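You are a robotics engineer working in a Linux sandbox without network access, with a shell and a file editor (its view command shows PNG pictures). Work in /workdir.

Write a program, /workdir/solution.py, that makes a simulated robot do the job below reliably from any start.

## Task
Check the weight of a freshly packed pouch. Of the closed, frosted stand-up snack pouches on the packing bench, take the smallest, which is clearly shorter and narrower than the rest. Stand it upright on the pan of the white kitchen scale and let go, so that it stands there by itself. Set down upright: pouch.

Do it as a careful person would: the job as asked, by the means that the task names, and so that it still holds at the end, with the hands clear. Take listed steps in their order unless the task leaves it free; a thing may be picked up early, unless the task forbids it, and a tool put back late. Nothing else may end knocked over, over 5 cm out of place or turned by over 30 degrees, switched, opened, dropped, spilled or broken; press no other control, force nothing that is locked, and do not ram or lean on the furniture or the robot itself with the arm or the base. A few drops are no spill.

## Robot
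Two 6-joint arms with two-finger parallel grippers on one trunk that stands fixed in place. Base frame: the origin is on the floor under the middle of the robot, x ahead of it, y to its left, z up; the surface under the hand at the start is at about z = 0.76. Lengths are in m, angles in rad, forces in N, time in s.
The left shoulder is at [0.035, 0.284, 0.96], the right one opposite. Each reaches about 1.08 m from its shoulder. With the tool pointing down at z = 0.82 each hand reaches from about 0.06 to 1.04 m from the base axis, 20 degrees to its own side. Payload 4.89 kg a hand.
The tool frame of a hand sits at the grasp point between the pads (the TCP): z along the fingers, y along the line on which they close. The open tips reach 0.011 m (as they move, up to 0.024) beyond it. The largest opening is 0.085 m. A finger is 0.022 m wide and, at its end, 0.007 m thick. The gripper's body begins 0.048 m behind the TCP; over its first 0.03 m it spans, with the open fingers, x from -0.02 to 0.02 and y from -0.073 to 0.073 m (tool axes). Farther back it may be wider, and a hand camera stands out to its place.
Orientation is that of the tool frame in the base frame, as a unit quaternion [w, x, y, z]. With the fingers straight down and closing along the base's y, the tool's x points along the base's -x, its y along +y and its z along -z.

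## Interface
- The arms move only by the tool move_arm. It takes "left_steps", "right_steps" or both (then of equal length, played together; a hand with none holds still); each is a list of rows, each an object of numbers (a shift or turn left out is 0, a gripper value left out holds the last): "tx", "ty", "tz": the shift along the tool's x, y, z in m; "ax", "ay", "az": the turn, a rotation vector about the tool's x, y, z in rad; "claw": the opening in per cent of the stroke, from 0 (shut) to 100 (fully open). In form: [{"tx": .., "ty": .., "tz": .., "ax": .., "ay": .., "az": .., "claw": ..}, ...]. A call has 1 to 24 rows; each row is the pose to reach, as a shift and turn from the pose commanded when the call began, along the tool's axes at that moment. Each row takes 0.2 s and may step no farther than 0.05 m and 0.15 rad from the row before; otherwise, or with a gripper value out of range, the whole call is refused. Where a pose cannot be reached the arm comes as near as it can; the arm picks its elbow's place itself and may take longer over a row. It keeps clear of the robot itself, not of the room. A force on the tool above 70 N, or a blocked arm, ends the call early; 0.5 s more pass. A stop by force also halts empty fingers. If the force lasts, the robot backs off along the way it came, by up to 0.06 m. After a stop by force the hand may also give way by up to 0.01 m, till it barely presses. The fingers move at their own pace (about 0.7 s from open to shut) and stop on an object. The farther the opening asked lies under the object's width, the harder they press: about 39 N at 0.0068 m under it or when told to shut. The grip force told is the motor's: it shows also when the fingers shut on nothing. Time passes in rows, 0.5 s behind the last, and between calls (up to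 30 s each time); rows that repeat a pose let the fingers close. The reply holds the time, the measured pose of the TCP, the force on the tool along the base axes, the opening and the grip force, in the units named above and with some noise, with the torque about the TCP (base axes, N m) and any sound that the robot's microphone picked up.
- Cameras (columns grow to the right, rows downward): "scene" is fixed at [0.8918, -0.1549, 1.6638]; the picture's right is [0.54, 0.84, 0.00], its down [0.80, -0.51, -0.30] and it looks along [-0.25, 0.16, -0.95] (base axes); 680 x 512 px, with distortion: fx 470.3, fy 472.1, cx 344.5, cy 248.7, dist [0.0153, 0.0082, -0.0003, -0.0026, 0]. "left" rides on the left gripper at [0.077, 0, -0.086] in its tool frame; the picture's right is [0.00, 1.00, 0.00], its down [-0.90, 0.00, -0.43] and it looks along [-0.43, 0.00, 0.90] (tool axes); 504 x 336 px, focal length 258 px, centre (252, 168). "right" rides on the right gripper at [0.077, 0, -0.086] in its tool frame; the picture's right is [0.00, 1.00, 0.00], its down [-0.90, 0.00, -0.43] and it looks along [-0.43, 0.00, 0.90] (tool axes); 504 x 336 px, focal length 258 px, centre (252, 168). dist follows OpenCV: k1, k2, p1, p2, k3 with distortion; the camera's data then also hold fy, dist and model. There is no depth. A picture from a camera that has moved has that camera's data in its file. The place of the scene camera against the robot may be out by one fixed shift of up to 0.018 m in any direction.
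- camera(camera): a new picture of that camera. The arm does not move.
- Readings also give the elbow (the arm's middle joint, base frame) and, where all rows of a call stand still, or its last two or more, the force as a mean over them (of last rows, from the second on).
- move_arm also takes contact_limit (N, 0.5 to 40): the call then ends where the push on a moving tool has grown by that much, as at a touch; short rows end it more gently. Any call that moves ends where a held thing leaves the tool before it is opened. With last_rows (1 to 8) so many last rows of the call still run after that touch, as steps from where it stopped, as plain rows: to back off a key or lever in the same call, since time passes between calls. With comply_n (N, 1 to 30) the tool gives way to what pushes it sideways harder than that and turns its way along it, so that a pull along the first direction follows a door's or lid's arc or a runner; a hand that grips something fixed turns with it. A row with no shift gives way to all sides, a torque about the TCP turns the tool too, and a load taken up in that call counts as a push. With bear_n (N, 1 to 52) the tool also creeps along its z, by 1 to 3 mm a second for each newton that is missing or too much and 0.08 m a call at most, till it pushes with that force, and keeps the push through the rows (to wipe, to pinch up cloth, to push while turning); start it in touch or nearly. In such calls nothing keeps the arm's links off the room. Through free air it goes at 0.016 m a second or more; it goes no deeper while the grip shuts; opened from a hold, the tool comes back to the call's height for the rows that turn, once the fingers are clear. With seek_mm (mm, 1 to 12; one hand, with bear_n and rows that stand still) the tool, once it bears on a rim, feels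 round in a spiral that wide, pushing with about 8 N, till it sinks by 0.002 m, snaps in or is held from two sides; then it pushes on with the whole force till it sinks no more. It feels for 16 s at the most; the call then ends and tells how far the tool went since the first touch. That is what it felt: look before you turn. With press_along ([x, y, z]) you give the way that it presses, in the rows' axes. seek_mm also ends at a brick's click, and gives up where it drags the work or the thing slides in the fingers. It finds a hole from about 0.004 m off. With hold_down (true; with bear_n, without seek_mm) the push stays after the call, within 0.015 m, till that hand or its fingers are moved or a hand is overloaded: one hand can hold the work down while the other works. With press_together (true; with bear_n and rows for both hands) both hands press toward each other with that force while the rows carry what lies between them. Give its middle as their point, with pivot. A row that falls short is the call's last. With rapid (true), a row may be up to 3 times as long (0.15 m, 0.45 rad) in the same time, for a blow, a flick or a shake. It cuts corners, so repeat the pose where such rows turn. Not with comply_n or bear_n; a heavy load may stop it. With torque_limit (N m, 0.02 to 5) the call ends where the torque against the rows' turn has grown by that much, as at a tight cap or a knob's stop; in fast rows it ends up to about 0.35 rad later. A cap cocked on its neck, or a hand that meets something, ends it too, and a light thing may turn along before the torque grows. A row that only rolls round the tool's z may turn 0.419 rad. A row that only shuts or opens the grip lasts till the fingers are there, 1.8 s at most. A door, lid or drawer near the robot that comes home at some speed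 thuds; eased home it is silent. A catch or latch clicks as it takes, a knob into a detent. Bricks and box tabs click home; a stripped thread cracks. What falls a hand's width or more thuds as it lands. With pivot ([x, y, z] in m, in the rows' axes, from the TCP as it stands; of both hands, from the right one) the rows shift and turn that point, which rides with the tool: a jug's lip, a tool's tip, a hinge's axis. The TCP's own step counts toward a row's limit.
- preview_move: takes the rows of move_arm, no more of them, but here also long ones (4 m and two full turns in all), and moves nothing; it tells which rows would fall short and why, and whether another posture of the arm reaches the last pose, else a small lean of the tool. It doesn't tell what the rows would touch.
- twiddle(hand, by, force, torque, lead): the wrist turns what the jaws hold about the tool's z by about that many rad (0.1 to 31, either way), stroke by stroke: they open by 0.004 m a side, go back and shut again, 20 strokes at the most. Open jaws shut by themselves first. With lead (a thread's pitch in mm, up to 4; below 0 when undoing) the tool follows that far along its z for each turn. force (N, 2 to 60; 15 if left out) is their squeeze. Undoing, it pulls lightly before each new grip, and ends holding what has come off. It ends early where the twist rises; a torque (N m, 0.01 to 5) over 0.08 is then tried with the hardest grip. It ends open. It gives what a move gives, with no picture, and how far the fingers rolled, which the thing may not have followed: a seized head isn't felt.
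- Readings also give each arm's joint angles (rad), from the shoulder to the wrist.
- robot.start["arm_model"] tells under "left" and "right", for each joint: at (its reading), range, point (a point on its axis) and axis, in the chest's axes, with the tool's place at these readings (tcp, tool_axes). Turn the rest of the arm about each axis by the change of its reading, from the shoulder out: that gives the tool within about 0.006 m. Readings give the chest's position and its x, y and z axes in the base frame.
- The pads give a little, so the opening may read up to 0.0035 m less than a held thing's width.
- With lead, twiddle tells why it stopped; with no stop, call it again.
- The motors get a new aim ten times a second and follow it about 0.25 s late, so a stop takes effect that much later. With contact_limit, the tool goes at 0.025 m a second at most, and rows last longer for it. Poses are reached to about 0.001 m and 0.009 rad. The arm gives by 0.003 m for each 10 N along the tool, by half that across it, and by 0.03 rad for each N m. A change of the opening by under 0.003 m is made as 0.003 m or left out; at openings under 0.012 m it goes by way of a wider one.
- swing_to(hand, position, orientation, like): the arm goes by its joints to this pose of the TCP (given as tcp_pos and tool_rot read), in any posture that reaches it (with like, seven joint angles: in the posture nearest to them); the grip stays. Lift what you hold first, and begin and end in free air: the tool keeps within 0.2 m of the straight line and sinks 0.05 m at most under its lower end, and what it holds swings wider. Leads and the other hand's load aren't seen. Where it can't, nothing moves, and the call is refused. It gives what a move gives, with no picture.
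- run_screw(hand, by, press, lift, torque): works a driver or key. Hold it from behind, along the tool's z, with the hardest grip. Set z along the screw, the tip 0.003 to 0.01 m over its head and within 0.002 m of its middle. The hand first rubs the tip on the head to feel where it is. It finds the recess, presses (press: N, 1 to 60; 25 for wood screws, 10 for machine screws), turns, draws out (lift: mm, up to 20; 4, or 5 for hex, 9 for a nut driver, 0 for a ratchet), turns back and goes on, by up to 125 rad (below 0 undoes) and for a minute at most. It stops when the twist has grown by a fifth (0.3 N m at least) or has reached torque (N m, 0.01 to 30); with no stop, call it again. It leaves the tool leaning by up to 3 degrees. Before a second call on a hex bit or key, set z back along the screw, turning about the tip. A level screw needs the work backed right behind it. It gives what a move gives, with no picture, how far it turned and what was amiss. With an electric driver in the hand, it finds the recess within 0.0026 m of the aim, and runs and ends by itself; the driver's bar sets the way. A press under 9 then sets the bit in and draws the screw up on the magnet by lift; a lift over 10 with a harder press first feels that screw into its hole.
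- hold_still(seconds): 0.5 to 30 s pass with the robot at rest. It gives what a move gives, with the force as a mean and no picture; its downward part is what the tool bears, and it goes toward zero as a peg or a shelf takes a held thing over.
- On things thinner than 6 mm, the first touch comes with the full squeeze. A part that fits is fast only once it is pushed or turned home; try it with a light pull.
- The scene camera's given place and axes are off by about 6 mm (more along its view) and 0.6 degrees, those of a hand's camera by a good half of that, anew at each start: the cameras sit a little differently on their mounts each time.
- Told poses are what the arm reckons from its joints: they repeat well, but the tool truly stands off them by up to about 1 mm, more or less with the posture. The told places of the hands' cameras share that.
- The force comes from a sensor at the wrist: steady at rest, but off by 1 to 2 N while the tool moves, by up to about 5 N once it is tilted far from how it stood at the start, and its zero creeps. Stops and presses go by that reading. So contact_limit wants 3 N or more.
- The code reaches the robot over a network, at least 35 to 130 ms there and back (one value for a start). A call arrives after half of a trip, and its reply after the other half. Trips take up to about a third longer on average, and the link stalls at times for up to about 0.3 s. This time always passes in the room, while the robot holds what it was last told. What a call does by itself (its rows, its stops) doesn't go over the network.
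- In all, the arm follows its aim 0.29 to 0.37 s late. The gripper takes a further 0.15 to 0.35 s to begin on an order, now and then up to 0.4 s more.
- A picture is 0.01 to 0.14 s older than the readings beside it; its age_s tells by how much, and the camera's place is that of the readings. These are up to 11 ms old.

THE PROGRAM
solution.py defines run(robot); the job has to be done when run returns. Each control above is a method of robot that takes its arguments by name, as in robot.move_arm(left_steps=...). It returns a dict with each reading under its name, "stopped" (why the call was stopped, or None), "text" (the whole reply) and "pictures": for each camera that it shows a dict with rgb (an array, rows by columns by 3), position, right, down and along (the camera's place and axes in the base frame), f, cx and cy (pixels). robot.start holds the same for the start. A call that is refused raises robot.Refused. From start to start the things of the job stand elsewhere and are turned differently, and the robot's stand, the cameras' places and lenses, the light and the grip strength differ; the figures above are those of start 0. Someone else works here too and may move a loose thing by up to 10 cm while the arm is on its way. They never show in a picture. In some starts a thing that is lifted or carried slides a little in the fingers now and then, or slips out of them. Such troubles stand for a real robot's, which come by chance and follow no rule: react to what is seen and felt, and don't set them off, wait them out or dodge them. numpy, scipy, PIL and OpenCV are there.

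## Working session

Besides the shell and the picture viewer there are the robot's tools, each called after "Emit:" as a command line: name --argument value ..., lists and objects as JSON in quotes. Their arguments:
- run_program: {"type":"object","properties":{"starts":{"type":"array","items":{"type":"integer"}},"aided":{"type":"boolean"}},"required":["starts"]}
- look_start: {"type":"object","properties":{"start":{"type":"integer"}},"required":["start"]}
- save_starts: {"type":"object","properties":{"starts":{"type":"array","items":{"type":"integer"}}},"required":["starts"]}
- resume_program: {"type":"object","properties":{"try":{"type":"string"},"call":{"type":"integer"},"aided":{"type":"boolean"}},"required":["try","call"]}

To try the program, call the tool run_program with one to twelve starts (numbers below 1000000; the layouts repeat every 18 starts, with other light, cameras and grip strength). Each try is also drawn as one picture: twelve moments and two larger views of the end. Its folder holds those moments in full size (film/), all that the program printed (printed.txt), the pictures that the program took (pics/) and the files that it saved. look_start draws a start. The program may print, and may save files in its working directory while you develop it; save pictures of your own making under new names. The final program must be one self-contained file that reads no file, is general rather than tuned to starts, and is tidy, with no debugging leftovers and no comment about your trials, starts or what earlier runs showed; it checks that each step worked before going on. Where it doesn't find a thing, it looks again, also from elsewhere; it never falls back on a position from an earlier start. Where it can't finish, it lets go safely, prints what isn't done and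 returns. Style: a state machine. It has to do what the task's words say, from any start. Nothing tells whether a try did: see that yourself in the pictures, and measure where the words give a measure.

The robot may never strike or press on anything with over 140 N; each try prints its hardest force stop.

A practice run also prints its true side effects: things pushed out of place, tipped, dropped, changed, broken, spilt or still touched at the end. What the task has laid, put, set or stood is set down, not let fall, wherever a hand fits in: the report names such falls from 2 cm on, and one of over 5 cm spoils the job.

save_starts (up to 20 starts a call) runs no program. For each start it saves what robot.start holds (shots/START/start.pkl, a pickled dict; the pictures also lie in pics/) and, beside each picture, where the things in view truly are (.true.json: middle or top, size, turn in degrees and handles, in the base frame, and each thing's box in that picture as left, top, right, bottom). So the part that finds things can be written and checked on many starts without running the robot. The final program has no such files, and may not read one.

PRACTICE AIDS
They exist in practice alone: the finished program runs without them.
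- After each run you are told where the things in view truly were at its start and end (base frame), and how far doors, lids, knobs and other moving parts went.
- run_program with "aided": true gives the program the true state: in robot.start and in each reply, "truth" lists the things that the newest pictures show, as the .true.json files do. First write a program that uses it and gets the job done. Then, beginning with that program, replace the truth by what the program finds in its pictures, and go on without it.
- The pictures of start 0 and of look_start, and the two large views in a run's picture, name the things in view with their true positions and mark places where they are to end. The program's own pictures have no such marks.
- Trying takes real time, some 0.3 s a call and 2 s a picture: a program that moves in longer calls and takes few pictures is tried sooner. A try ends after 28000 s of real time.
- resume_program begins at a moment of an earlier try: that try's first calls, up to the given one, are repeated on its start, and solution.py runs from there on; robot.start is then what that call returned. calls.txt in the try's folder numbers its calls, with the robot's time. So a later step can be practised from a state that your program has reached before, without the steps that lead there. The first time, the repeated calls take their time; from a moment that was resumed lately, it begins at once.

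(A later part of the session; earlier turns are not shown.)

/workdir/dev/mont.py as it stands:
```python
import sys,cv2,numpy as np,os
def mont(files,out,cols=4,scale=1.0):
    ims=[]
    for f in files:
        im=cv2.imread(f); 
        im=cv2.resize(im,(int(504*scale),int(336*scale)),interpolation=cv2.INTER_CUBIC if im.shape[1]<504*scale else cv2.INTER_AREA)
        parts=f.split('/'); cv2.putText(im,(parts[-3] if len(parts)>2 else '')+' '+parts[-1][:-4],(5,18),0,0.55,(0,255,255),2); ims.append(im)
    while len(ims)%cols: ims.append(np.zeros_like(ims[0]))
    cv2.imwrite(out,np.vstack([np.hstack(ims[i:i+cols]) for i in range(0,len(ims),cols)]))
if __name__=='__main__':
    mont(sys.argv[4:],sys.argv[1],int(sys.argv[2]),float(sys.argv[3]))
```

```bash
cd /workdir; cat > dev/kin.py <<'EOF'
import numpy as np, pickle, json
from scipy.spatial.transform import Rotation as Rot
def rot(axis,a):
    x,y,z=axis; K=np.array([[0,-z,y],[z,0,-x],[-y,x,0.]])
    return np.eye(3)+np.sin(a)*K+(1-np.cos(a))*K@K
class Kin:
    def __init__(s,start,hand):
        m=start['arm_model'][hand]; c=np.array(start['chest position'])
        k=[i for i,a in enumerate(m['axis']) if np.linalg.norm(a)>0.5]
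        s.at=np.array(m['at'])[k]; s.rng=np.array(m['range'])[k]; s.pt=np.array(m['point'])[k]+c
        s.ax=np.array(m['axis'])[k]; s.ax/=np.linalg.norm(s.ax,axis=1)[:,None]
        s.tcp=np.array(m['tcp'])+c; s.R0=np.array(m['tool_axes']).T
    def fk(s,q):
        R=np.eye(3); t=np.zeros(3); A=[];P=[]
        for a,p,d in zip(s.ax,s.pt,q-s.at):
            A.append(R@a); P.append(R@p+t)
            r=rot(a,d); t=t+R@(p-r@p); R=R@r
        return R@s.tcp+t,R@s.R0,np.array(A),np.array(P)
    def ik(s,p,R,q):
        q=q.copy()
        for i in range(40):
            x,Q,A,P=s.fk(q)
            e=np.r_[p-x,0.3*Rot.from_matrix(R@Q.T).as_rotvec()]
            if np.linalg.norm(e)<5e-4: return q
            J=np.c_[np.cross(A,x-P),0.3*A].T
            dq=J.T@np.linalg.solve(J@J.T+1e-4*np.eye(6),e)
            q=np.clip(q+dq*min(1,0.5/np.abs(dq).max()),s.rng[:,0],s.rng[:,1])
def frame(yaw,tilt=0,lean=0):
    return rot((0,0,1),yaw)@rot((1,0,0),lean)@rot((0,1,0),-tilt)@np.diag([-1.,1,-1])
def T(s):
    D={}
    for c in ['scene','left','right']:
        for t in json.load(open(f'shots/{s}/pics/000_{c}.true.json'))['things']: D.setdefault(t['name'],t)
    return D
if __name__=='__main__':
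  for s in range(18):
    st=pickle.load(open(f'shots/{s}/start.pkl','rb')); D=T(s)
    P=D['small unlabelled pink wafer roll pouch']; S=D['kitchen scale pan']
    print(s,P['centre'],P['yaw'],S['top'])
    for h in ('right','left'):
        k=Kin(st,h); out=[]
        for tilt in np.radians([0,10,20,30]):
            b=k.pt[0]; g=np.array([*P['centre'][:2],0.93]); rad=np.arctan2(*(g-b)[1::-1])
            yaw=(np.radians(P['yaw'])-rad+np.pi/2)%np.pi-np.pi/2+rad
            q=k.ik(g,frame(yaw,tilt),k.at)
            g2=np.array([*S['top'][:2],0.93]); rad2=np.arctan2(*(g2-b)[1::-1])
            q2=k.ik(g2,frame(rad2,tilt),k.at)
            out.append('%s/%s'%tuple('----' if x is None else '%.2f'%x[2] for x in (q,q2)))
        print('    ',h,'off-radial %d'%np.degrees(yaw-rad),out)
EOF
python3 dev/kin.py
```

```text
0 [0.908, -0.149, 0.828] -125.0 [0.69, 0.1, 0.778]
     right off-radial 37 ['0.29/0.90', '0.66/1.12', '0.88/1.31', '1.05/1.46']
     left off-radial 88 ['----/1.38', '----/1.55', '----/1.70', '----/1.83']
1 [0.732, -0.026, 0.827] 151.0 [0.698, 0.185, 0.778]
     right off-radial -59 ['1.08/0.44', '1.19/0.80', '1.29/1.04', '1.36/1.21']
     left off-radial 4 ['0.95/1.48', '1.17/1.64', '1.35/1.78', '1.49/1.91']
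2 [0.795, -0.104, 0.827] 9.0 [0.692, 0.05, 0.778]
     right off-radial -14 ['0.98/1.04', '1.19/1.25', '1.36/1.42', '1.50/1.56']
     left off-radial 44 ['----/1.28', '0.54/1.46', '0.77/1.62', '0.93/1.75']
3 [0.769, -0.017, 0.827] 165.0 [0.566, 0.05, 0.778]
     right off-radial -44 ['0.90/1.44', '1.07/1.60', '1.21/1.75', '1.32/1.87']
     left off-radial 16 ['0.80/1.65', '1.04/1.80', '1.23/1.94', '1.37/2.06']
4 [0.693, -0.062, 0.827] 129.0 [0.698, 0.122, 0.778]
     right off-radial -80 ['1.30/0.77', '1.34/1.03', '1.36/1.23', '1.39/1.38']
     left off-radial -13 ['1.01/1.39', '1.21/1.56', '1.38/1.71', '1.52/1.83']
5 [0.921, -0.118, 0.828] -23.0 [0.631, 0.1, 0.778]
     right off-radial -42 ['----/1.12', '0.45/1.31', '0.72/1.48', '0.89/1.61']
     left off-radial 8 ['----/1.56', '----/1.72', '----/1.86', '0.28/1.98']
6 [0.777, -0.033, 0.827] 76.0 [0.698, 0.149, 0.778]
     right off-radial 47 ['0.91/0.65', '1.06/0.94', '1.20/1.15', '1.31/1.31']
     left off-radial -71 ['0.70/1.43', '0.79/1.59', '0.87/1.74', '0.94/1.87']
7 [0.81, -0.289, 0.828] 6.0 [0.698, 0.247, 0.778]
     right off-radial -3 ['1.16/----', '1.35/0.46', '1.51/0.80', '1.65/1.01']
     left off-radial 49 ['----/1.54', '----/1.70', '----/1.84', '----/1.96']
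8 [0.761, 0.019, 0.827] -155.0 [0.549, 0.1, 0.778]
     right off-radial -7 ['0.84/1.35', '1.08/1.52', '1.26/1.67', '1.41/1.80']
     left off-radial 54 ['0.94/1.78', '1.08/1.92', '1.19/2.06', '1.29/2.18']
9 [0.926, -0.084, 0.83] 120.0 [0.805, 0.1, 0.778]
     right off-radial -81 ['----/----', '----/0.60', '----/0.88', '----/1.08']
     left off-radial -29 ['----/0.93', '----/1.15', '----/1.33', '0.28/1.48']
10 [0.801, 0.096, 0.828] 7.0 [0.698, 0.233, 0.778]
     right off-radial -27 ['----/----', '0.60/0.56', '0.86/0.86', '1.03/1.06']
     left off-radial 30 ['0.94/1.53', '1.13/1.68', '1.29/1.83', '1.42/1.95']
11 [0.777, 0.055, 0.827] 139.0 [0.748, 0.228, 0.778]
     right off-radial -74 ['0.61/----', '0.71/0.04', '0.79/0.64', '0.85/0.89']
     left off-radial -14 ['0.96/1.35', '1.17/1.52', '1.35/1.67', '1.49/1.80']
12 [0.813, 0.0, 0.827] -168.0 [0.58, 0.1, 0.778]
     right off-radial -17 ['0.60/1.27', '0.89/1.45', '1.10/1.60', '1.26/1.74']
     left off-radial 41 ['0.60/1.70', '0.84/1.85', '1.01/1.98', '1.15/2.11']
13 [0.861, -0.363, 0.828] 11.0 [0.561, 0.1, 0.778]
     right off-radial 6 ['0.97/1.32', '1.18/1.50', '1.36/1.65', '1.51/1.78']
     left off-radial 55 ['----/1.75', '----/1.90', '----/2.03', '----/2.15']
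14 [0.743, -0.267, 0.828] 27.0 [0.648, 0.286, 0.778]
     right off-radial 14 ['1.40/----', '1.56/0.50', '1.71/0.82', '1.83/1.03']
     left off-radial 72 ['----/1.72', '----/1.87', '----/2.01', '----/2.13']
15 [0.773, 0.009, 0.828] 172.0 [0.605, 0.1, 0.778]
     right off-radial -39 ['0.81/1.20', '1.00/1.38', '1.16/1.54', '1.29/1.68']
     left off-radial 21 ['0.86/1.63', '1.08/1.79', '1.26/1.92', '1.40/2.05']
16 [0.797, -0.03, 0.827] 89.0 [0.614, 0.05, 0.778]
     right off-radial 61 ['0.80/1.31', '0.92/1.48', '1.03/1.63', '1.12/1.76']
     left off-radial -59 ['0.59/1.52', '0.75/1.68', '0.88/1.82', '0.99/1.95']
17 [0.777, 0.028, 0.827] -39.0 [0.568, 0.15, 0.778]
     right off-radial -71 ['0.72/1.15', '0.82/1.35', '0.90/1.51', '0.97/1.64']
     left off-radial -10 ['0.89/1.81', '1.12/1.95', '1.30/2.08', '1.45/2.20']
```

```bash
cd /workdir; python3 -c "
import sys; sys.path.insert(0,'dev')
from kin import *
for s in list(range(18,38)):
    D=T(s); E=T(s%18); st=pickle.load(open(f'shots/{s}/start.pkl','rb'));s0=pickle.load(open(f'shots/{s%18}/start.pkl','rb'))
    n='small unlabelled pink wafer roll pouch'
    print(s,D[n]['centre'],E[n]['centre'],D[n]['yaw'],E[n]['yaw'],D['kitchen scale']['centre'],E['kitchen scale']['centre'],st['left_tcp_pos'],s0['left_tcp_pos'],st['pictures']['scene']['position'],s0['pictures']['scene']['position'])
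"
python3 -c "
import cv2,numpy as np,json
ims=[]
for s in range(18,38):
    im=cv2.imread(f'shots/{s}/pics/000_scene.png'); im=cv2.resize(im,(408,307),interpolation=cv2.INTER_AREA); cv2.putText(im,str(s),(10,30),0,1,(0,0,255),2); ims.append(im)
cv2.imwrite('pics/a.png',np.vstack([np.hstack(ims[i*5:i*5+5]) for i in range(4)]))
"
```

```text
18 [0.908, -0.149, 0.828] [0.908, -0.149, 0.828] -125.0 -125.0 [0.672, 0.1, 0.769] [0.672, 0.1, 0.769] [0.676, 0.2828, 1.0594] [0.5248, 0.1965, 1.0974] [0.4629 0.0591 1.6765] [ 0.8918 -0.1549  1.6638]
19 [0.732, -0.026, 0.827] [0.732, -0.026, 0.827] 151.0 151.0 [0.68, 0.185, 0.769] [0.68, 0.185, 0.769] [0.6434, 0.3278, 1.0188] [0.6107, 0.279, 1.051] [0.8652 0.1438 1.6244] [0.8583 0.0292 1.595 ]
20 [0.795, -0.104, 0.827] [0.795, -0.104, 0.827] 9.0 9.0 [0.674, 0.05, 0.769] [0.674, 0.05, 0.769] [0.5355, 0.1661, 1.071] [0.5338, 0.1708, 1.095] [ 0.2592 -0.0763  1.9678] [0.6448 0.0198 1.6481]
21 [0.769, -0.017, 0.827] [0.769, -0.017, 0.827] 165.0 165.0 [0.548, 0.05, 0.769] [0.548, 0.05, 0.769] [0.5041, 0.2457, 1.1068] [0.6365, 0.2927, 1.1036] [ 0.8352 -0.0644  1.6316] [ 0.3254 -0.1335  1.9694]
22 [0.693, -0.062, 0.827] [0.693, -0.062, 0.827] 129.0 129.0 [0.68, 0.122, 0.769] [0.68, 0.122, 0.769] [0.5764, 0.3163, 1.1049] [0.6678, 0.3746, 1.0497] [0.4563 0.114  1.6676] [0.4329 0.017  1.7079]
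23 [0.921, -0.118, 0.828] [0.921, -0.118, 0.828] -23.0 -23.0 [0.613, 0.1, 0.769] [0.613, 0.1, 0.769] [0.5406, 0.2507, 1.0213] [0.5562, 0.232, 1.0173] [0.8002 0.0436 1.7259] [0.9074 0.0082 1.6837]
24 [0.777, -0.033, 0.827] [0.777, -0.033, 0.827] 76.0 76.0 [0.68, 0.149, 0.769] [0.68, 0.149, 0.769] [0.5892, 0.3662, 1.0675] [0.5395, 0.274, 1.0073] [0.3659 0.1542 1.6468] [0.7834 0.1662 1.5975]
25 [0.81, -0.289, 0.828] [0.81, -0.289, 0.828] 6.0 6.0 [0.68, 0.247, 0.769] [0.68, 0.247, 0.769] [0.657, 0.2911, 1.0955] [0.5383, 0.266, 1.07] [0.8996 0.1011 1.71  ] [ 0.4699 -0.1631  1.7145]
26 [0.761, 0.019, 0.827] [0.761, 0.019, 0.827] -155.0 -155.0 [0.531, 0.1, 0.769] [0.531, 0.1, 0.769] [0.5483, 0.2468, 1.0226] [0.6262, 0.4091, 1.1057] [0.6393 0.1269 1.6562] [ 0.3673 -0.0327  1.6902]
27 [0.926, -0.084, 0.83] [0.926, -0.084, 0.83] 120.0 120.0 [0.787, 0.1, 0.769] [0.787, 0.1, 0.769] [0.5229, 0.203, 1.0909] [0.6658, 0.3331, 1.0053] [ 0.8954 -0.0933  1.6809] [0.846  0.0023 1.7577]
28 [0.801, 0.096, 0.828] [0.801, 0.096, 0.828] 7.0 7.0 [0.68, 0.233, 0.769] [0.68, 0.233, 0.769] [0.6229, 0.3717, 1.0835] [0.5178, 0.3811, 1.1031] [0.2791 0.0883 1.9462] [0.8664 0.1913 2.0081]
29 [0.777, 0.055, 0.827] [0.777, 0.055, 0.827] 139.0 139.0 [0.73, 0.228, 0.769] [0.73, 0.228, 0.769] [0.6749, 0.4414, 1.0687] [0.642, 0.3814, 1.0619] [0.9992 0.2281 1.963 ] [0.7165 0.048  1.6751]
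30 [0.813, 0.0, 0.827] [0.813, 0.0, 0.827] -168.0 -168.0 [0.562, 0.1, 0.769] [0.562, 0.1, 0.769] [0.6235, 0.3727, 1.0254] [0.5809, 0.3096, 1.0321] [ 0.8917 -0.0051  1.6352] [ 0.7568 -0.0389  1.6546]
31 [0.861, -0.364, 0.828] [0.861, -0.363, 0.828] 11.0 11.0 [0.543, 0.1, 0.769] [0.543, 0.1, 0.769] [0.542, 0.1435, 1.0298] [0.5553, 0.0743, 1.0722] [ 0.891  -0.1738  1.7464] [ 0.8488 -0.1878  1.7689]
32 [0.743, -0.267, 0.828] [0.743, -0.267, 0.828] 27.0 27.0 [0.63, 0.286, 0.769] [0.63, 0.286, 0.769] [0.6291, 0.2769, 1.0339] [0.5325, 0.1733, 1.0763] [ 0.917  -0.0387  1.7054] [0.6484 0.1302 1.7625]
33 [0.773, 0.009, 0.828] [0.773, 0.009, 0.828] 172.0 172.0 [0.587, 0.1, 0.769] [0.587, 0.1, 0.769] [0.6273, 0.2917, 1.1075] [0.4982, 0.2561, 1.0858] [0.3192 0.0329 1.5985] [0.8168 0.0343 1.609 ]
34 [0.797, -0.03, 0.827] [0.797, -0.03, 0.827] 89.0 89.0 [0.596, 0.05, 0.769] [0.596, 0.05, 0.769] [0.5611, 0.2344, 1.0731] [0.5138, 0.2221, 1.0213] [ 0.3781 -0.0156  1.6087] [0.7076 0.094  1.6186]
35 [0.777, 0.028, 0.827] [0.777, 0.028, 0.827] -39.0 -39.0 [0.55, 0.15, 0.769] [0.55, 0.15, 0.769] [0.6359, 0.2985, 1.0054] [0.5502, 0.3811, 1.0142] [0.9726 0.002  1.9397] [0.5024 0.0093 1.6606]
36 [0.908, -0.149, 0.828] [0.908, -0.149, 0.828] -125.0 -125.0 [0.672, 0.1, 0.769] [0.672, 0.1, 0.769] [0.5354, 0.1665, 1.0108] [0.5248, 0.1965, 1.0974] [ 0.7584 -0.1382  1.6971] [ 0.8918 -0.1549  1.6638]
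37 [0.732, -0.026, 0.827] [0.732, -0.026, 0.827] 151.0 151.0 [0.68, 0.185, 0.769] [0.68, 0.185, 0.769] [0.5362, 0.259, 1.0512] [0.6107, 0.279, 1.051] [0.7728 0.1094 1.6322] [0.8583 0.0292 1.595 ]
```

View /workdir/pics/a.png

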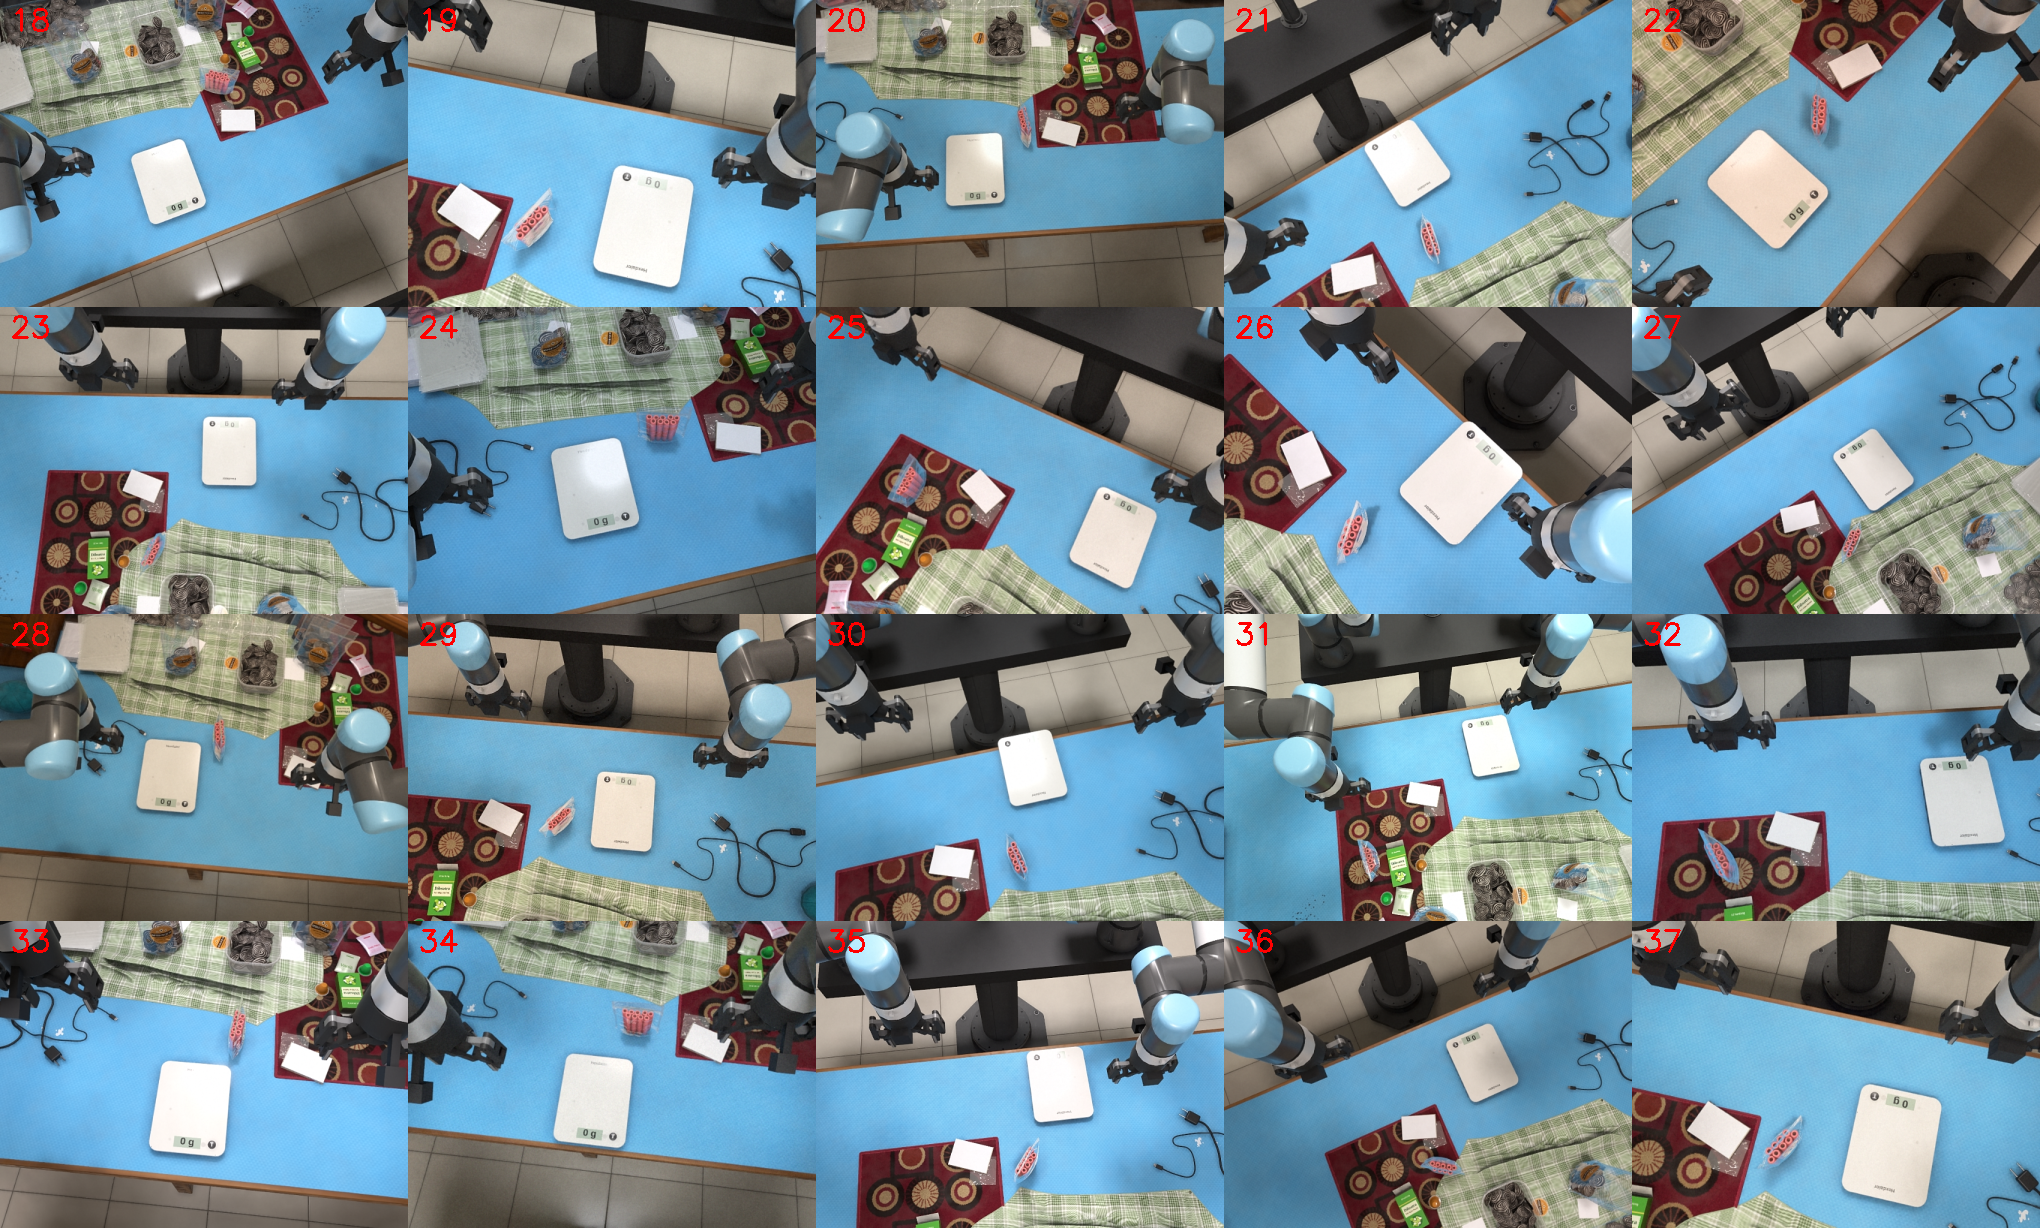

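```bash
cd /workdir; cat > dev/e2.py <<'EOF'
import itertools, pickle, time
import numpy as np, cv2
from scipy.spatial.transform import Rotation
UP=np.array([0,0,1.]); BENCH=0.76
def turn(axis,a):
    x,y,z=axis; K=np.array([[0,-z,y],[z,0,-x],[-y,x,0.]])
    return np.eye(3)+np.sin(a)*K+(1-np.cos(a))*K@K
def tool_frame(yaw,tilt=0.,lean=0.):
    return turn(UP,yaw)@turn((1,0,0),lean)@turn((0,1,0),-tilt)@np.diag([-1.,1,-1])
def wrap(a,p=2*np.pi): return (a+p/2)%p-p/2
LOG=[]
class Arm:
    def __init__(s,robot,hand):
        s.robot=robot; s.hand=hand; start=robot.start
        m=start['arm_model'][hand]; c=np.array(start['chest position'])
        k=s.k=[i for i,a in enumerate(m['axis']) if np.linalg.norm(a)>0.5]
        s.at=np.array(m['at'])[k]; s.rng=np.array(m['range'])[k]; s.pt=np.array(m['point'])[k]+c
        s.ax=np.array(m['axis'])[k]; s.ax/=np.linalg.norm(s.ax,axis=1)[:,None]
        s.tcp=np.array(m['tcp'])+c; s.R0=np.array(m['tool_axes']).T
        s.reply=start; s.sync()
    def read(s,n): return s.reply[s.hand+'_'+n]
    def sync(s):
        s.p=np.array(s.read('tcp_pos')); s.R=Rotation.from_quat(np.roll(s.read('tool_rot'),-1)).as_matrix()
    def fk(s,q):
        R=np.eye(3); t=np.zeros(3); A=[];P=[]
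        for a,p,d in zip(s.ax,s.pt,q-s.at):
            A.append(R@a); P.append(R@p+t)
            r=turn(a,d); t=t+R@(p-r@p); R=R@r
        return R@s.tcp+t,R@s.R0,np.array(A),np.array(P)
    def ik(s,p,R):
        q=s.at.copy()
        for i in range(25):
            x,Q,A,P=s.fk(q)
            e=np.r_[p-x,0.3*Rotation.from_matrix(R@Q.T).as_rotvec()]
            if np.linalg.norm(e)<5e-4: return q
            J=np.c_[np.cross(A,x-P),0.3*A].T
            dq=J.T@np.linalg.solve(J@J.T+1e-4*np.eye(6),e)
            q=np.clip(q+dq*min(1,0.5/np.abs(dq).max()),s.rng[:,0],s.rng[:,1])
    def reaches(s,p,R,m=0.45):
        q=s.ik(p,R)
        return q is not None and q[2]>m and abs(q[5])<2.8
    def go(s,p,R=None,claw=None,step=0.04,astep=0.12,hold=0,**kw):
        R=s.R if R is None else R
        while True:
            d=s.R.T@(np.array(p)-s.p); w=Rotation.from_matrix(s.R.T@R).as_rotvec()
            n=int(max(1,np.ceil(np.linalg.norm(d)/step),np.ceil(np.linalg.norm(w)/astep)))
            m=min(n,24-hold)
            rows=[dict(zip(['tx','ty','tz','ax','ay','az'],map(float,np.r_[d,w]*(i+1)/n))) for i in range(m)]
            rows+= [dict(rows[-1]) for _ in range(hold)]
            if claw is not None:
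                for r in rows: r['claw']=claw
            L=s.reply=s.robot.move_arm(**{s.hand+'_steps':rows},**kw)
            s.p=s.p+s.R@d*m/n; s.R=s.R@Rotation.from_rotvec(w*m/n).as_matrix()
            print('go',s.hand,np.round(s.p,4),'got',s.read('tcp_pos'),'F',s.read('wrist_force'),L.get(s.hand+'_mean force'),'op',s.read('opening'),s.read('gripper_force'),L['stopped'],'t',L['t'],[k for k in L if 'sound' in k or 'hear' in k])
            if L['stopped'] or np.linalg.norm(s.p-s.read('tcp_pos'))>0.005:
                print(L['text']); s.sync(); return False
            if m==n: return True
def truth(rep,name):
    for t in rep.get('truth',[]):
        if name in t['name']: return t
def plan(arms,c,yaw0,pan):
    opts=[]
    for tilt,lean,flip,a in itertools.product(range(0,50,10),(0,8,-8,16,-16),(0,1),arms):
        rad=np.arctan2(*(c-a.pt[0])[1::-1]); off=wrap(yaw0+flip*np.pi-rad)
        if abs(off)>1.9: continue
        opts.append((tilt/20+abs(lean)/5+0.2*abs(off)+(tilt>30),a,rad+off,np.radians(tilt),np.radians(lean)))
    for cost,a,yaw,tilt,lean in sorted(opts,key=lambda o:o[0]):
        R=tool_frame(yaw,tilt,lean); g=np.array([c[0],c[1],0.883])
        if not(a.reaches(g+0.045*UP,R) and a.reaches(g-0.12*R[:,2],R,0.3)): continue
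        rad=np.arctan2(*(pan-a.pt[0])[1::-1])
        for f in (1,0.5,0):
            y2=rad+f*np.clip(wrap(yaw-rad),-0.8,0.8); R2=tool_frame(y2,tilt); g2=np.array([pan[0],pan[1],0.93])
            if a.reaches(g2,R2) and a.reaches(g2-0.08*R2[:,2],R2,0.3): return a,yaw,tilt,lean,y2
def run(robot):
    K={}
    def look(cam,tag):
        r=robot.camera(camera=cam)
        for n in('wafer roll pouch','scale pan'):
            t=truth(r,n)
            if t: K[n]=t
        LOG.append(dict(tag=tag,cam=cam,pic=r['pictures'][cam],pouch=K.get('wafer roll pouch'),pan=K.get('scale pan'),rd={k:v for k,v in r.items() if k not in('pictures','truth')},truth=r['truth']))
        t=K['wafer roll pouch']
        print('look',tag,cam,t['centre'],t.get('yaw'),t.get('top_z'),K['scale pan']['top'])
    look('scene','start')
    arms=[Arm(robot,h) for h in('right','left')]
    def park(a):
        sd=1 if a.hand=='left' else -1
        a.go([0.36,sd*0.58,1.1],tool_frame(sd*0.3))
    try:
        cur=None
        for it in range(4):
            P=K['wafer roll pouch']; c=np.array(P['centre']); pan=np.array(K['scale pan']['top'])
            t0=time.process_time()
            a,yaw,tilt,lean,y2=plan(arms,c,np.radians(P['yaw']),pan)
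            print('plan',a.hand,np.degrees([yaw,tilt,lean,y2]).round(),time.process_time()-t0)
            if a is not cur:
                park([b for b in arms if b is not a][0]); cur=a
            R=tool_frame(yaw,tilt,lean); g=np.array([c[0],c[1],P['foot_top_z'][1]-0.012])
            a.go(g-0.12*R[:,2],R); look(a.hand,'hover')
            if np.linalg.norm(c-K['wafer roll pouch']['centre'])>0.005: continue
            a.go(g-0.05*R[:,2],R); look(a.hand,'near')
            if np.linalg.norm(c-K['wafer roll pouch']['centre'])>0.005: continue
            break
        a.go(g,R,step=0.015,claw=70); look(a.hand,'around')
        a.go(g,claw=0,hold=2); look(a.hand,'shut')
        a.go(g+0.042*UP,step=0.008,hold=3); look(a.hand,'lifted'); look('scene','lifted')
        pan=np.array(K['scale pan']['top']); R2=tool_frame(y2,tilt)
        if not a.go([pan[0],pan[1],a.p[2]],R2,step=0.018,astep=0.08,hold=3):
            look(a.hand,'lost'); look('scene','lost'); a.go(a.p+0.1*UP,claw=100); look(a.hand,'lost2'); return
        look(a.hand,'over')
        z=g[2]+0.018
        for dz in (0.012,0.008,0.004,0.0,-0.003):
            a.go([pan[0],pan[1],z+dz],step=0.004,hold=3)
        look(a.hand,'down')
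        a.go(a.p,claw=70,hold=2); look(a.hand,'open')
        a.go(a.p-0.1*R2[:,2],step=0.02); a.go(a.p,claw=100); look(a.hand,'after'); park(a); look('scene','end')
    finally:
        pickle.dump(LOG,open('log.pkl','wb'))
EOF
cp dev/e2.py solution.py
```

```text
(no output)
```

Emit:
run_program --starts '[0,7,9,4]' --aided true

```text
start 0: the program ran to its end; ended at 36 s after 28 calls; force stops 0; side effects: none; picture: runs/005_start0/film.png
truly, at the start (base frame, m): small unlabelled pink wafer roll pouch middle [0.908, -0.149, 0.828], turned -125.0 degrees; kitchen scale pan top [0.69, 0.1, 0.778], turned -90.0 degrees; memo pad middle [0.779, -0.17, 0.764], turned -110.0 degrees; clear wrapper middle [0.821, -0.14, 0.76], its own corners [[0.788, -0.101, 0.76], [0.78, -0.17, 0.76], [0.855, -0.178, 0.76], [0.862, -0.109, 0.76]], 100% lying open; tea carton flap middle [0.927, -0.288, 0.768], turned to 52.0 degrees (shut 0.0, open 88.0); kitchen scale tare button middle [0.586, 0.045, 0.779], slid to -0.0 (shut 0.0, open 0.002); kitchen scale middle [0.672, 0.1, 0.769], turned -90.0 degrees; foil tea packet middle [0.995, -0.283, 0.77], turned 94.0 degrees; tea carton middle [0.993, -0.284, 0.772], turned 94.0 degrees; jelly cup middle [1.005, -0.214, 0.772], turned -90.0 degrees
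truly, at the end (base frame, m): small unlabelled pink wafer roll pouch middle [0.691, 0.122, 0.845]; kitchen scale pan top [0.69, 0.1, 0.778], turned -90.0 degrees
truly, parts that move: tea carton flap turns from 0 (shut) to 88 (open) degrees: 52 at the start, 52 to 52 on the way, 52 at the end; kitchen scale tare button slides from 0 (shut) to 2 (open) mm: -0 at the start, -0 to -0 on the way, -0 at the end
.0852 0.0 None t 5.5 []
look hover right [0.908, -0.149, 0.828] -125.0 None [0.69, 0.1, 0.778]
go right [ 0.903  -0.1561  0.9332] got [0.9029, -0.1557, 0.9335] F [-0.5, -0.2, 0.6] None op 0.0852 0.2 None t 6.7 []
look near right [0.908, -0.149, 0.828] -125.0 None [0.69, 0.1, 0.778]
go right [ 0.908 -0.149  0.884] got [0.9077, -0.1488, 0.8844] F [-0.1, 0.3, 0.3] None op 0.0592 0.0 None t 8.1 []
look around right [0.908, -0.149, 0.828] -125.0 None [0.69, 0.1, 0.778]
go right [ 0.908 -0.149  0.884] got [0.9077, -0.1488, 0.8846] F [-0.4, 0.3, 0.9] [-0.23, 0.32, 0.68] op 0.0016 33.2 None t 10.6 []
look shut right [0.91, -0.148, 0.826] None 0.893 [0.69, 0.1, 0.778]
go right [ 0.908 -0.149  0.926] got [0.9082, -0.1491, 0.9262] F [-0.5, 0.2, -0.6] [-0.28, 0.17, -0.48] op 0.0016 33.0 None t 13.1 []
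look lifted right [0.91, -0.149, 0.865] None 0.933 [0.69, 0.1, 0.778]
look lifted scene [0.909, -0.148, 0.865] None 0.933 [0.69, 0.1, 0.778]
go right [0.69  0.1   0.926] got [0.6903, 0.0998, 0.9264] F [-0.2, 0.1, -0.2] [-0.18, 0.27, -0.27] op 0.0012 32.9 None t 18.3 []
look over right [0.698, 0.113, 0.867] None 0.94 [0.69, 0.1, 0.778]
go right [0.69  0.1   0.914] got [0.6906, 0.1, 0.9138] F [-0.2, 0.1, 0.4] [-0.18, 0.15, 0.27] op 0.0016 33.0 None t 20.4 []
go right [0.69 0.1  0.91] got [0.6909, 0.1, 0.9109] F [0.1, 0.3, 0.5] [-0.04, 0.5, 0.41] op 0.0012 32.7 None t 22.0 []
go right [0.69  0.1   0.906] got [0.6906, 0.1002, 0.9068] F [0.2, 0.4, 0.6] [0.29, 0.37, 0.57] op 0.0012 33.3 None t 23.7 []
go right [0.69  0.1   0.902] got [0.6907, 0.0999, 0.903] F [-0.1, 0.2, 0.9] [-0.08, 0.41, 0.92] op 0.0012 32.9 None t 25.4 []
go right [0.69  0.1   0.899] got [0.6906, 0.1001, 0.8996] F [0.1, 0.2, 1.6] [0.1, 0.19, 1.53] op 0.0012 33.0 None t 26.8 []
look down right [0.695, 0.113, 0.842] None 0.914 [0.69, 0.1, 0.778]
go right [0.69  0.1   0.899] got [0.6906, 0.1001, 0.8994] F [0.1, 0.0, 0.5] [0.0, 0.19, 0.86] op 0.0596 0.1 None t 28.7 []
look open right [0.691, 0.122, 0.845] None 0.912 [0.69, 0.1, 0.778]
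go right [0.68   0.0858 0.9975] got [0.6801, 0.0859, 0.9979] F [-0.2, 0.3, 0.1] None op 0.0596 0.0 None t 30.4 []
go right [0.68   0.0858 0.9975] got [0.68, 0.0859, 0.9978] F [0.0, 0.2, 0.5] [0.01, 0.14, 0.16] op 0.0852 0.0 None t 31.9 []
look after right [0.691, 0.122, 0.845] None 0.912 [0.69, 0.1, 0.778]
go right [ 0.36 -0.58  1.1 ] got [0.36, -0.5796, 1.1001] F [0.3, 0.2, -0.1] None op 0.0852 0.1 None t 36.4 []
look end scene [0.691, 0.122, 0.845] None 0.912 [0.69, 0.1, 0.778]

start 7: the program ran to its end; ended at 44 s after 29 calls; force stops 0; side effects: none; picture: runs/005_start7/film.png
truly, at the start (base frame, m): small unlabelled pink wafer roll pouch middle [0.81, -0.289, 0.828], turned 6.0 degrees; kitchen scale pan top [0.698, 0.247, 0.778], turned -90.0 degrees; kitchen scale tare button middle [0.594, 0.192, 0.779], slid to -0.0 (shut 0.0, open 0.002); tea carton flap middle [0.877, -0.238, 0.768], turned to 52.0 degrees (shut 0.0, open 88.0); kitchen scale middle [0.68, 0.247, 0.769], turned -90.0 degrees; memo pad middle [0.729, -0.12, 0.764], turned -110.0 degrees; tea carton middle [0.943, -0.234, 0.772], turned 94.0 degrees; clear wrapper middle [0.771, -0.09, 0.76], its own corners [[0.738, -0.051, 0.76], [0.73, -0.12, 0.76], [0.805, -0.128, 0.76], [0.812, -0.059, 0.76]], 100% lying open; foil tea packet middle [0.945, -0.233, 0.77], turned 94.0 degrees; jelly cup middle [0.955, -0.164, 0.772], turned -90.0 degrees; mains lead plug middle [0.687, 0.503, 0.767], turned -128.0 degrees; jelly cup middle [1.031, -0.285, 0.772], turned -90.0 degrees; charging cable tip middle [0.814, 0.384, 0.763], turned -122.0 degrees
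truly, at the end (base frame, m): small unlabelled pink wafer roll pouch middle [0.711, 0.257, 0.845]; kitchen scale pan top [0.698, 0.247, 0.778], turned -90.0 degrees
truly, parts that move: kitchen scale tare button slides from 0 (shut) to 2 (open) mm: -0 at the start, -0 to -0 on the way, -0 at the end; tea carton flap turns from 0 (shut) to 88 (open) degrees: 52 at the start, 52 to 52 on the way, 52 at the end
0.3] None op 0.0851 0.1 None t 5.8 []
look near right [0.81, -0.289, 0.828] 6.0 None [0.698, 0.247, 0.778]
go right [ 0.81  -0.289  0.883] got [0.8097, -0.2893, 0.8829] F [-0.4, 0.6, 0.4] None op 0.0592 0.0 None t 7.5 []
look around right [0.81, -0.289, 0.828] 6.0 None [0.698, 0.247, 0.778]
go right [ 0.81  -0.289  0.883] got [0.8099, -0.2893, 0.8829] F [-0.4, 0.5, 0.4] [-0.39, 0.47, 0.29] op 0.0016 35.2 None t 9.9 []
look shut right [0.806, -0.29, 0.827] None 0.895 [0.698, 0.247, 0.778]
go right [ 0.81  -0.289  0.925] got [0.8099, -0.2892, 0.9248] F [-0.3, 0.7, -0.7] [-0.15, 0.62, -0.7] op 0.0016 35.1 None t 12.7 []
look lifted right [0.805, -0.29, 0.868] None 0.939 [0.698, 0.247, 0.778]
look lifted scene [0.804, -0.29, 0.868] None 0.939 [0.698, 0.247, 0.778]
go right [0.7341 0.0741 0.925 ] got [0.7344, 0.0737, 0.9251] F [-0.9, -0.4, -0.5] [-0.31, 0.01, -0.51] op 0.0016 35.5 None t 18.6 []
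go right [0.698 0.247 0.925] got [0.6979, 0.2468, 0.9248] F [-1.0, 0.1, -0.7] [-0.38, 0.32, -0.47] op 0.0016 35.5 None t 22.0 []
look over right [0.71, 0.247, 0.868] None 0.943 [0.698, 0.247, 0.778]
go right [0.698 0.247 0.913] got [0.6983, 0.2466, 0.9132] F [-0.8, 0.2, -0.2] [-0.46, 0.08, -0.19] op 0.0013 35.0 None t 24.4 []
go right [0.698 0.247 0.909] got [0.6981, 0.2467, 0.9093] F [0.2, 0.4, 0.3] [0.12, 0.41, 0.34] op 0.0013 35.0 None t 26.3 []
go right [0.698 0.247 0.905] got [0.6983, 0.2467, 0.9053] F [-0.1, 0.5, 0.7] [0.06, 0.44, 0.62] op 0.0013 35.0 None t 28.1 []
go right [0.698 0.247 0.901] got [0.6983, 0.2467, 0.9019] F [0.4, 0.5, 1.3] [0.23, 0.61, 1.09] op 0.0013 34.8 None t 29.9 []
go right [0.698 0.247 0.898] got [0.6983, 0.2467, 0.8986] F [-0.1, 0.3, 1.9] [-0.03, 0.15, 1.62] op 0.0013 34.9 None t 31.5 []
look down right [0.705, 0.254, 0.844] None 0.918 [0.698, 0.247, 0.778]
go right [0.698 0.247 0.898] got [0.6981, 0.2465, 0.898] F [-0.3, 0.1, 0.5] [-0.18, 0.06, 0.88] op 0.0596 0.0 None t 33.9 []
look open right [0.711, 0.257, 0.845] None 0.914 [0.698, 0.247, 0.778]
go right [0.686  0.2344 0.9965] got [0.6863, 0.2349, 0.9961] F [0.1, 0.7, -0.2] None op 0.0596 0.1 None t 35.9 []
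go right [0.686  0.2344 0.9965] got [0.6862, 0.235, 0.9962] F [-0.5, 0.3, -0.1] [-0.21, 0.28, -0.29] op 0.0851 0.0 None t 37.9 []
look after right [0.711, 0.257, 0.845] None 0.914 [0.698, 0.247, 0.778]
go right [ 0.36 -0.58  1.1 ] got [0.3598, -0.5794, 1.0999] F [0.8, 0.3, -0.9] None op 0.0851 0.0 None t 43.5 []
look end scene [0.711, 0.257, 0.845] None 0.914 [0.698, 0.247, 0.778]

start 9: the program ran to its end; ended at 37 s after 28 calls; force stops 0; side effects: none; picture: runs/005_start9/film.png
truly, at the start (base frame, m): small unlabelled pink wafer roll pouch middle [0.926, -0.084, 0.83], turned 120.0 degrees; kitchen scale pan top [0.805, 0.1, 0.778], turned -90.0 degrees; mains lead plug middle [0.737, 0.453, 0.767], turned -128.0 degrees; charging cable tip middle [0.864, 0.334, 0.763], turned -122.0 degrees; charging cable middle [0.824, 0.516, 0.763]; kitchen scale middle [0.787, 0.1, 0.769], turned -90.0 degrees; kitchen scale tare button middle [0.701, 0.045, 0.779], slid to -0.0 (shut 0.0, open 0.002); mains lead middle [0.834, 0.556, 0.763]; mains lead connector middle [0.747, 0.671, 0.766], turned 90.0 degrees; memo pad middle [0.779, -0.17, 0.764], turned -110.0 degrees
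truly, at the end (base frame, m): small unlabelled pink wafer roll pouch middle [0.804, 0.075, 0.845]; kitchen scale pan top [0.805, 0.1, 0.778], turned -90.0 degrees
truly, parts that move: kitchen scale tare button slides from 0 (shut) to 2 (open) mm: -0 at the start, -0 to -0 on the way, -0 at the end
5.9 []
look hover left [0.926, -0.084, 0.83] 120.0 None [0.805, 0.1, 0.778]
go left [ 0.9099 -0.0562  0.9243] got [0.91, -0.0546, 0.9256] F [-1.1, -0.2, -0.1] None op 0.0852 0.0 None t 7.8 []
look near left [0.926, -0.084, 0.83] 120.0 None [0.805, 0.1, 0.778]
go left [ 0.926 -0.084  0.886] got [0.9251, -0.0843, 0.8871] F [-0.9, 0.1, 0.0] None op 0.0592 0.1 None t 10.2 []
look around left [0.926, -0.084, 0.83] 120.0 None [0.805, 0.1, 0.778]
go left [ 0.926 -0.084  0.886] got [0.9252, -0.0844, 0.8869] F [-0.4, 0.4, 0.1] [-0.64, 0.51, 0.23] op 0.0012 37.6 None t 12.8 []
look shut left [0.918, -0.095, 0.831] None 0.898 [0.805, 0.1, 0.778]
go left [ 0.926 -0.084  0.928] got [0.9259, -0.0839, 0.9281] F [-0.3, -0.5, 0.0] [-0.31, -0.54, 0.0] op 0.0012 38.2 None t 15.3 []
look lifted left [0.924, -0.101, 0.873] None 0.948 [0.805, 0.1, 0.778]
look lifted scene [0.925, -0.102, 0.873] None 0.949 [0.805, 0.1, 0.778]
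go left [0.805 0.1   0.928] got [0.8041, 0.1001, 0.9279] F [-0.6, -0.5, -0.6] [-1.01, -0.22, -0.24] op 0.0016 38.4 None t 19.3 []
look over left [0.819, 0.075, 0.878] None 0.944 [0.805, 0.1, 0.778]
go left [0.805 0.1   0.916] got [0.8038, 0.0997, 0.9169] F [-0.5, -0.5, 0.0] [-0.62, -0.42, -0.27] op 0.0016 38.4 None t 21.4 []
go left [0.805 0.1   0.912] got [0.8042, 0.1003, 0.9124] F [-0.4, -0.5, 0.3] [-0.64, -0.37, 0.07] op 0.0012 38.0 None t 23.1 []
go left [0.805 0.1   0.908] got [0.8042, 0.1002, 0.9088] F [-0.6, -0.5, 1.0] [-0.61, -0.48, 0.94] op 0.0012 37.8 None t 24.7 []
go left [0.805 0.1   0.904] got [0.8046, 0.1002, 0.9049] F [-0.1, 0.1, 1.5] [-0.05, 0.11, 1.77] op 0.0012 38.2 None t 26.4 []
go left [0.805 0.1   0.901] got [0.8045, 0.1004, 0.9022] F [-0.1, -0.1, 2.1] [-0.07, 0.03, 1.99] op 0.0016 38.4 None t 27.9 []
look down left [0.807, 0.082, 0.839] None 0.903 [0.805, 0.1, 0.778]
go left [0.805 0.1   0.901] got [0.8046, 0.1002, 0.9012] F [-1.0, 0.1, 0.4] [-0.75, 0.09, 0.68] op 0.0592 0.1 None t 30.0 []
look open left [0.804, 0.075, 0.845] None 0.912 [0.805, 0.1, 0.778]
go left [0.7729 0.1557 0.9776] got [0.7724, 0.1559, 0.9774] F [-0.4, -0.6, 0.2] None op 0.0592 0.0 None t 31.7 []
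go left [0.7729 0.1557 0.9776] got [0.7722, 0.1559, 0.9778] F [-0.8, -0.7, 0.2] [-0.63, -0.68, 0.23] op 0.0852 0.1 None t 33.0 []
look after left [0.804, 0.075, 0.845] None 0.912 [0.805, 0.1, 0.778]
go left [0.36 0.58 1.1 ] got [0.3593, 0.58, 1.1001] F [0.0, 0.2, -0.6] None op 0.0852 0.1 None t 36.9 []
look end scene [0.804, 0.075, 0.845] None 0.912 [0.805, 0.1, 0.778]

start 4: the program ran to its end; ended at 37 s after 28 calls; force stops 0; side effects: none; picture: runs/005_start4/film.png
truly, at the start (base frame, m): small unlabelled pink wafer roll pouch middle [0.693, -0.062, 0.827], turned 129.0 degrees; kitchen scale pan top [0.698, 0.122, 0.778], turned -90.0 degrees; memo pad middle [0.729, -0.22, 0.764], turned -110.0 degrees; mains lead plug middle [0.687, 0.403, 0.767], turned -128.0 degrees; clear wrapper middle [0.771, -0.19, 0.76], its own corners [[0.738, -0.151, 0.76], [0.73, -0.22, 0.76], [0.805, -0.228, 0.76], [0.812, -0.159, 0.76]], 100% lying open; charging cable middle [0.774, 0.466, 0.763]; tea carton flap middle [0.877, -0.338, 0.768], turned to 52.0 degrees (shut 0.0, open 88.0); charging cable tip middle [0.814, 0.284, 0.763], turned -122.0 degrees; mains lead middle [0.784, 0.506, 0.763]; tea carton middle [0.943, -0.334, 0.772], turned 94.0 degrees; foil tea packet middle [0.945, -0.333, 0.77], turned 94.0 degrees; jelly cup middle [0.955, -0.264, 0.772], turned -90.0 degrees; mains lead connector middle [0.697, 0.621, 0.766], turned 90.0 degrees; kitchen scale middle [0.68, 0.122, 0.769], turned -90.0 degrees; kitchen scale tare button middle [0.594, 0.067, 0.779], slid to -0.0 (shut 0.0, open 0.002); charging cable plug middle [0.709, 0.695, 0.763], turned 113.0 degrees
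truly, at the end (base frame, m): small unlabelled pink wafer roll pouch middle [0.692, 0.125, 0.845]
truly, parts that move: tea carton flap turns from 0 (shut) to 88 (open) degrees: 52 at the start, 52 to 52 on the way, 52 at the end; kitchen scale tare button slides from 0 (shut) to 2 (open) mm: -0 at the start, -0 to -0 on the way, -0 at the end
r left [0.693, -0.062, 0.827] 129.0 None [0.698, 0.122, 0.778]
go left [ 0.693 -0.062  0.933] got [0.6928, -0.0621, 0.9335] F [-0.8, 0.2, 0.3] None op 0.0851 0.1 None t 8.8 []
look near left [0.693, -0.062, 0.827] 129.0 None [0.698, 0.122, 0.778]
go left [ 0.693 -0.062  0.883] got [0.6932, -0.0623, 0.8837] F [-0.3, -0.5, 0.0] None op 0.0591 0.0 None t 10.5 []
look around left [0.693, -0.062, 0.827] 129.0 None [0.698, 0.122, 0.778]
go left [ 0.693 -0.062  0.883] got [0.6933, -0.0623, 0.884] F [-0.2, -0.7, 0.6] [-0.22, -0.33, 0.25] op 0.0017 33.7 None t 12.6 []
look shut left [0.696, -0.066, 0.826] None 0.895 [0.698, 0.122, 0.778]
go left [ 0.693 -0.062  0.925] got [0.6932, -0.0613, 0.9256] F [-0.3, 0.2, -1.1] [-0.22, -0.14, -0.61] op 0.0017 34.3 None t 15.2 []
look lifted left [0.697, -0.063, 0.866] None 0.934 [0.698, 0.122, 0.778]
look lifted scene [0.698, -0.064, 0.866] None 0.935 [0.698, 0.122, 0.778]
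go left [0.698 0.122 0.925] got [0.6983, 0.1219, 0.9253] F [0.0, 0.2, -0.6] [0.18, 0.13, -0.89] op 0.0013 34.3 None t 18.9 []
look over left [0.702, 0.121, 0.866] None 0.935 [0.698, 0.122, 0.778]
go left [0.698 0.122 0.913] got [0.6984, 0.1221, 0.9136] F [-0.2, -0.4, -0.6] [-0.33, -0.36, -0.52] op 0.0013 33.7 None t 21.0 []
go left [0.698 0.122 0.909] got [0.6983, 0.122, 0.91] F [-0.7, -0.1, -0.3] [-0.65, -0.18, -0.22] op 0.0013 33.6 None t 22.7 []
go left [0.698 0.122 0.905] got [0.6983, 0.1219, 0.905] F [-0.4, -0.3, 0.4] [-0.05, -0.22, 0.06] op 0.0013 34.2 None t 24.4 []
go left [0.698 0.122 0.901] got [0.6984, 0.122, 0.9022] F [-0.3, -0.1, 0.5] [-0.24, -0.04, 0.45] op 0.0013 33.7 None t 26.0 []
go left [0.698 0.122 0.898] got [0.6982, 0.1222, 0.8993] F [-0.6, 0.0, 0.6] [-0.39, 0.17, 0.52] op 0.0013 34.0 None t 27.5 []
look down left [0.695, 0.123, 0.844] None 0.915 [0.698, 0.122, 0.778]
go left [0.698 0.122 0.898] got [0.6982, 0.1222, 0.8987] F [-0.5, 0.0, -0.2] [-0.31, -0.07, 0.11] op 0.0601 0.1 None t 29.6 []
look open left [0.692, 0.125, 0.845] None 0.912 [0.698, 0.122, 0.778]
go left [0.698 0.122 0.998] got [0.6979, 0.1224, 0.9982] F [-0.2, 0.1, -0.3] None op 0.0601 0.2 None t 31.4 []
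go left [0.698 0.122 0.998] got [0.6976, 0.1224, 0.9986] F [-0.5, 0.1, -0.4] [-0.43, 0.01, -0.07] op 0.0851 0.2 None t 32.7 []
look after left [0.692, 0.125, 0.845] None 0.912 [0.698, 0.122, 0.778]
go left [0.36 0.58 1.1 ] got [0.3595, 0.5798, 1.1] F [0.5, 0.1, -0.1] None op 0.0851 0.0 None t 36.4 []
look end scene [0.692, 0.125, 0.845] None 0.912 [0.698, 0.122, 0.778]
```

```bash
cd /workdir; ls runs/005_start9 runs/005_start9/pics | head -60; grep plan runs/005*/printed.txt; python3 dev/mont.py pics/a.png 4 1.0 $(ls runs/005_start9/pics/*left.png | tail -n +2 | head -8) $(ls runs/005_start0/pics/*right.png | tail -n +2| head -8)
```

```text
runs/005_start9:
calls.txt
film
film.png
log.pkl
pics
printed.txt
solution.py

runs/005_start9/pics:
000_left.json
000_left.png
000_right.json
000_right.png
000_scene.json
000_scene.png
001_scene.json
001_scene.png
005_left.json
005_left.png
007_left.json
007_left.png
009_left.json
009_left.png
012_left.json
012_left.png
014_left.json
014_left.png
015_scene.json
015_scene.png
017_left.json
017_left.png
025_left.json
025_left.png
027_left.json
027_left.png
031_left.json
031_left.png
033_scene.json
033_scene.png
runs/005_start0/printed.txt:plan right [55. 10.  0. 55.] 0.014839040000000026
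runs/005_start4/printed.txt:plan left [-51.   0.   0. -51.] 0.004699259999999983
runs/005_start7/printed.txt:plan right [ 6. 10.  0. 46.] 0.025731479999999973
runs/005_start9/printed.txt:plan left [-60.  40.   0. -60.] 0.1232126
```

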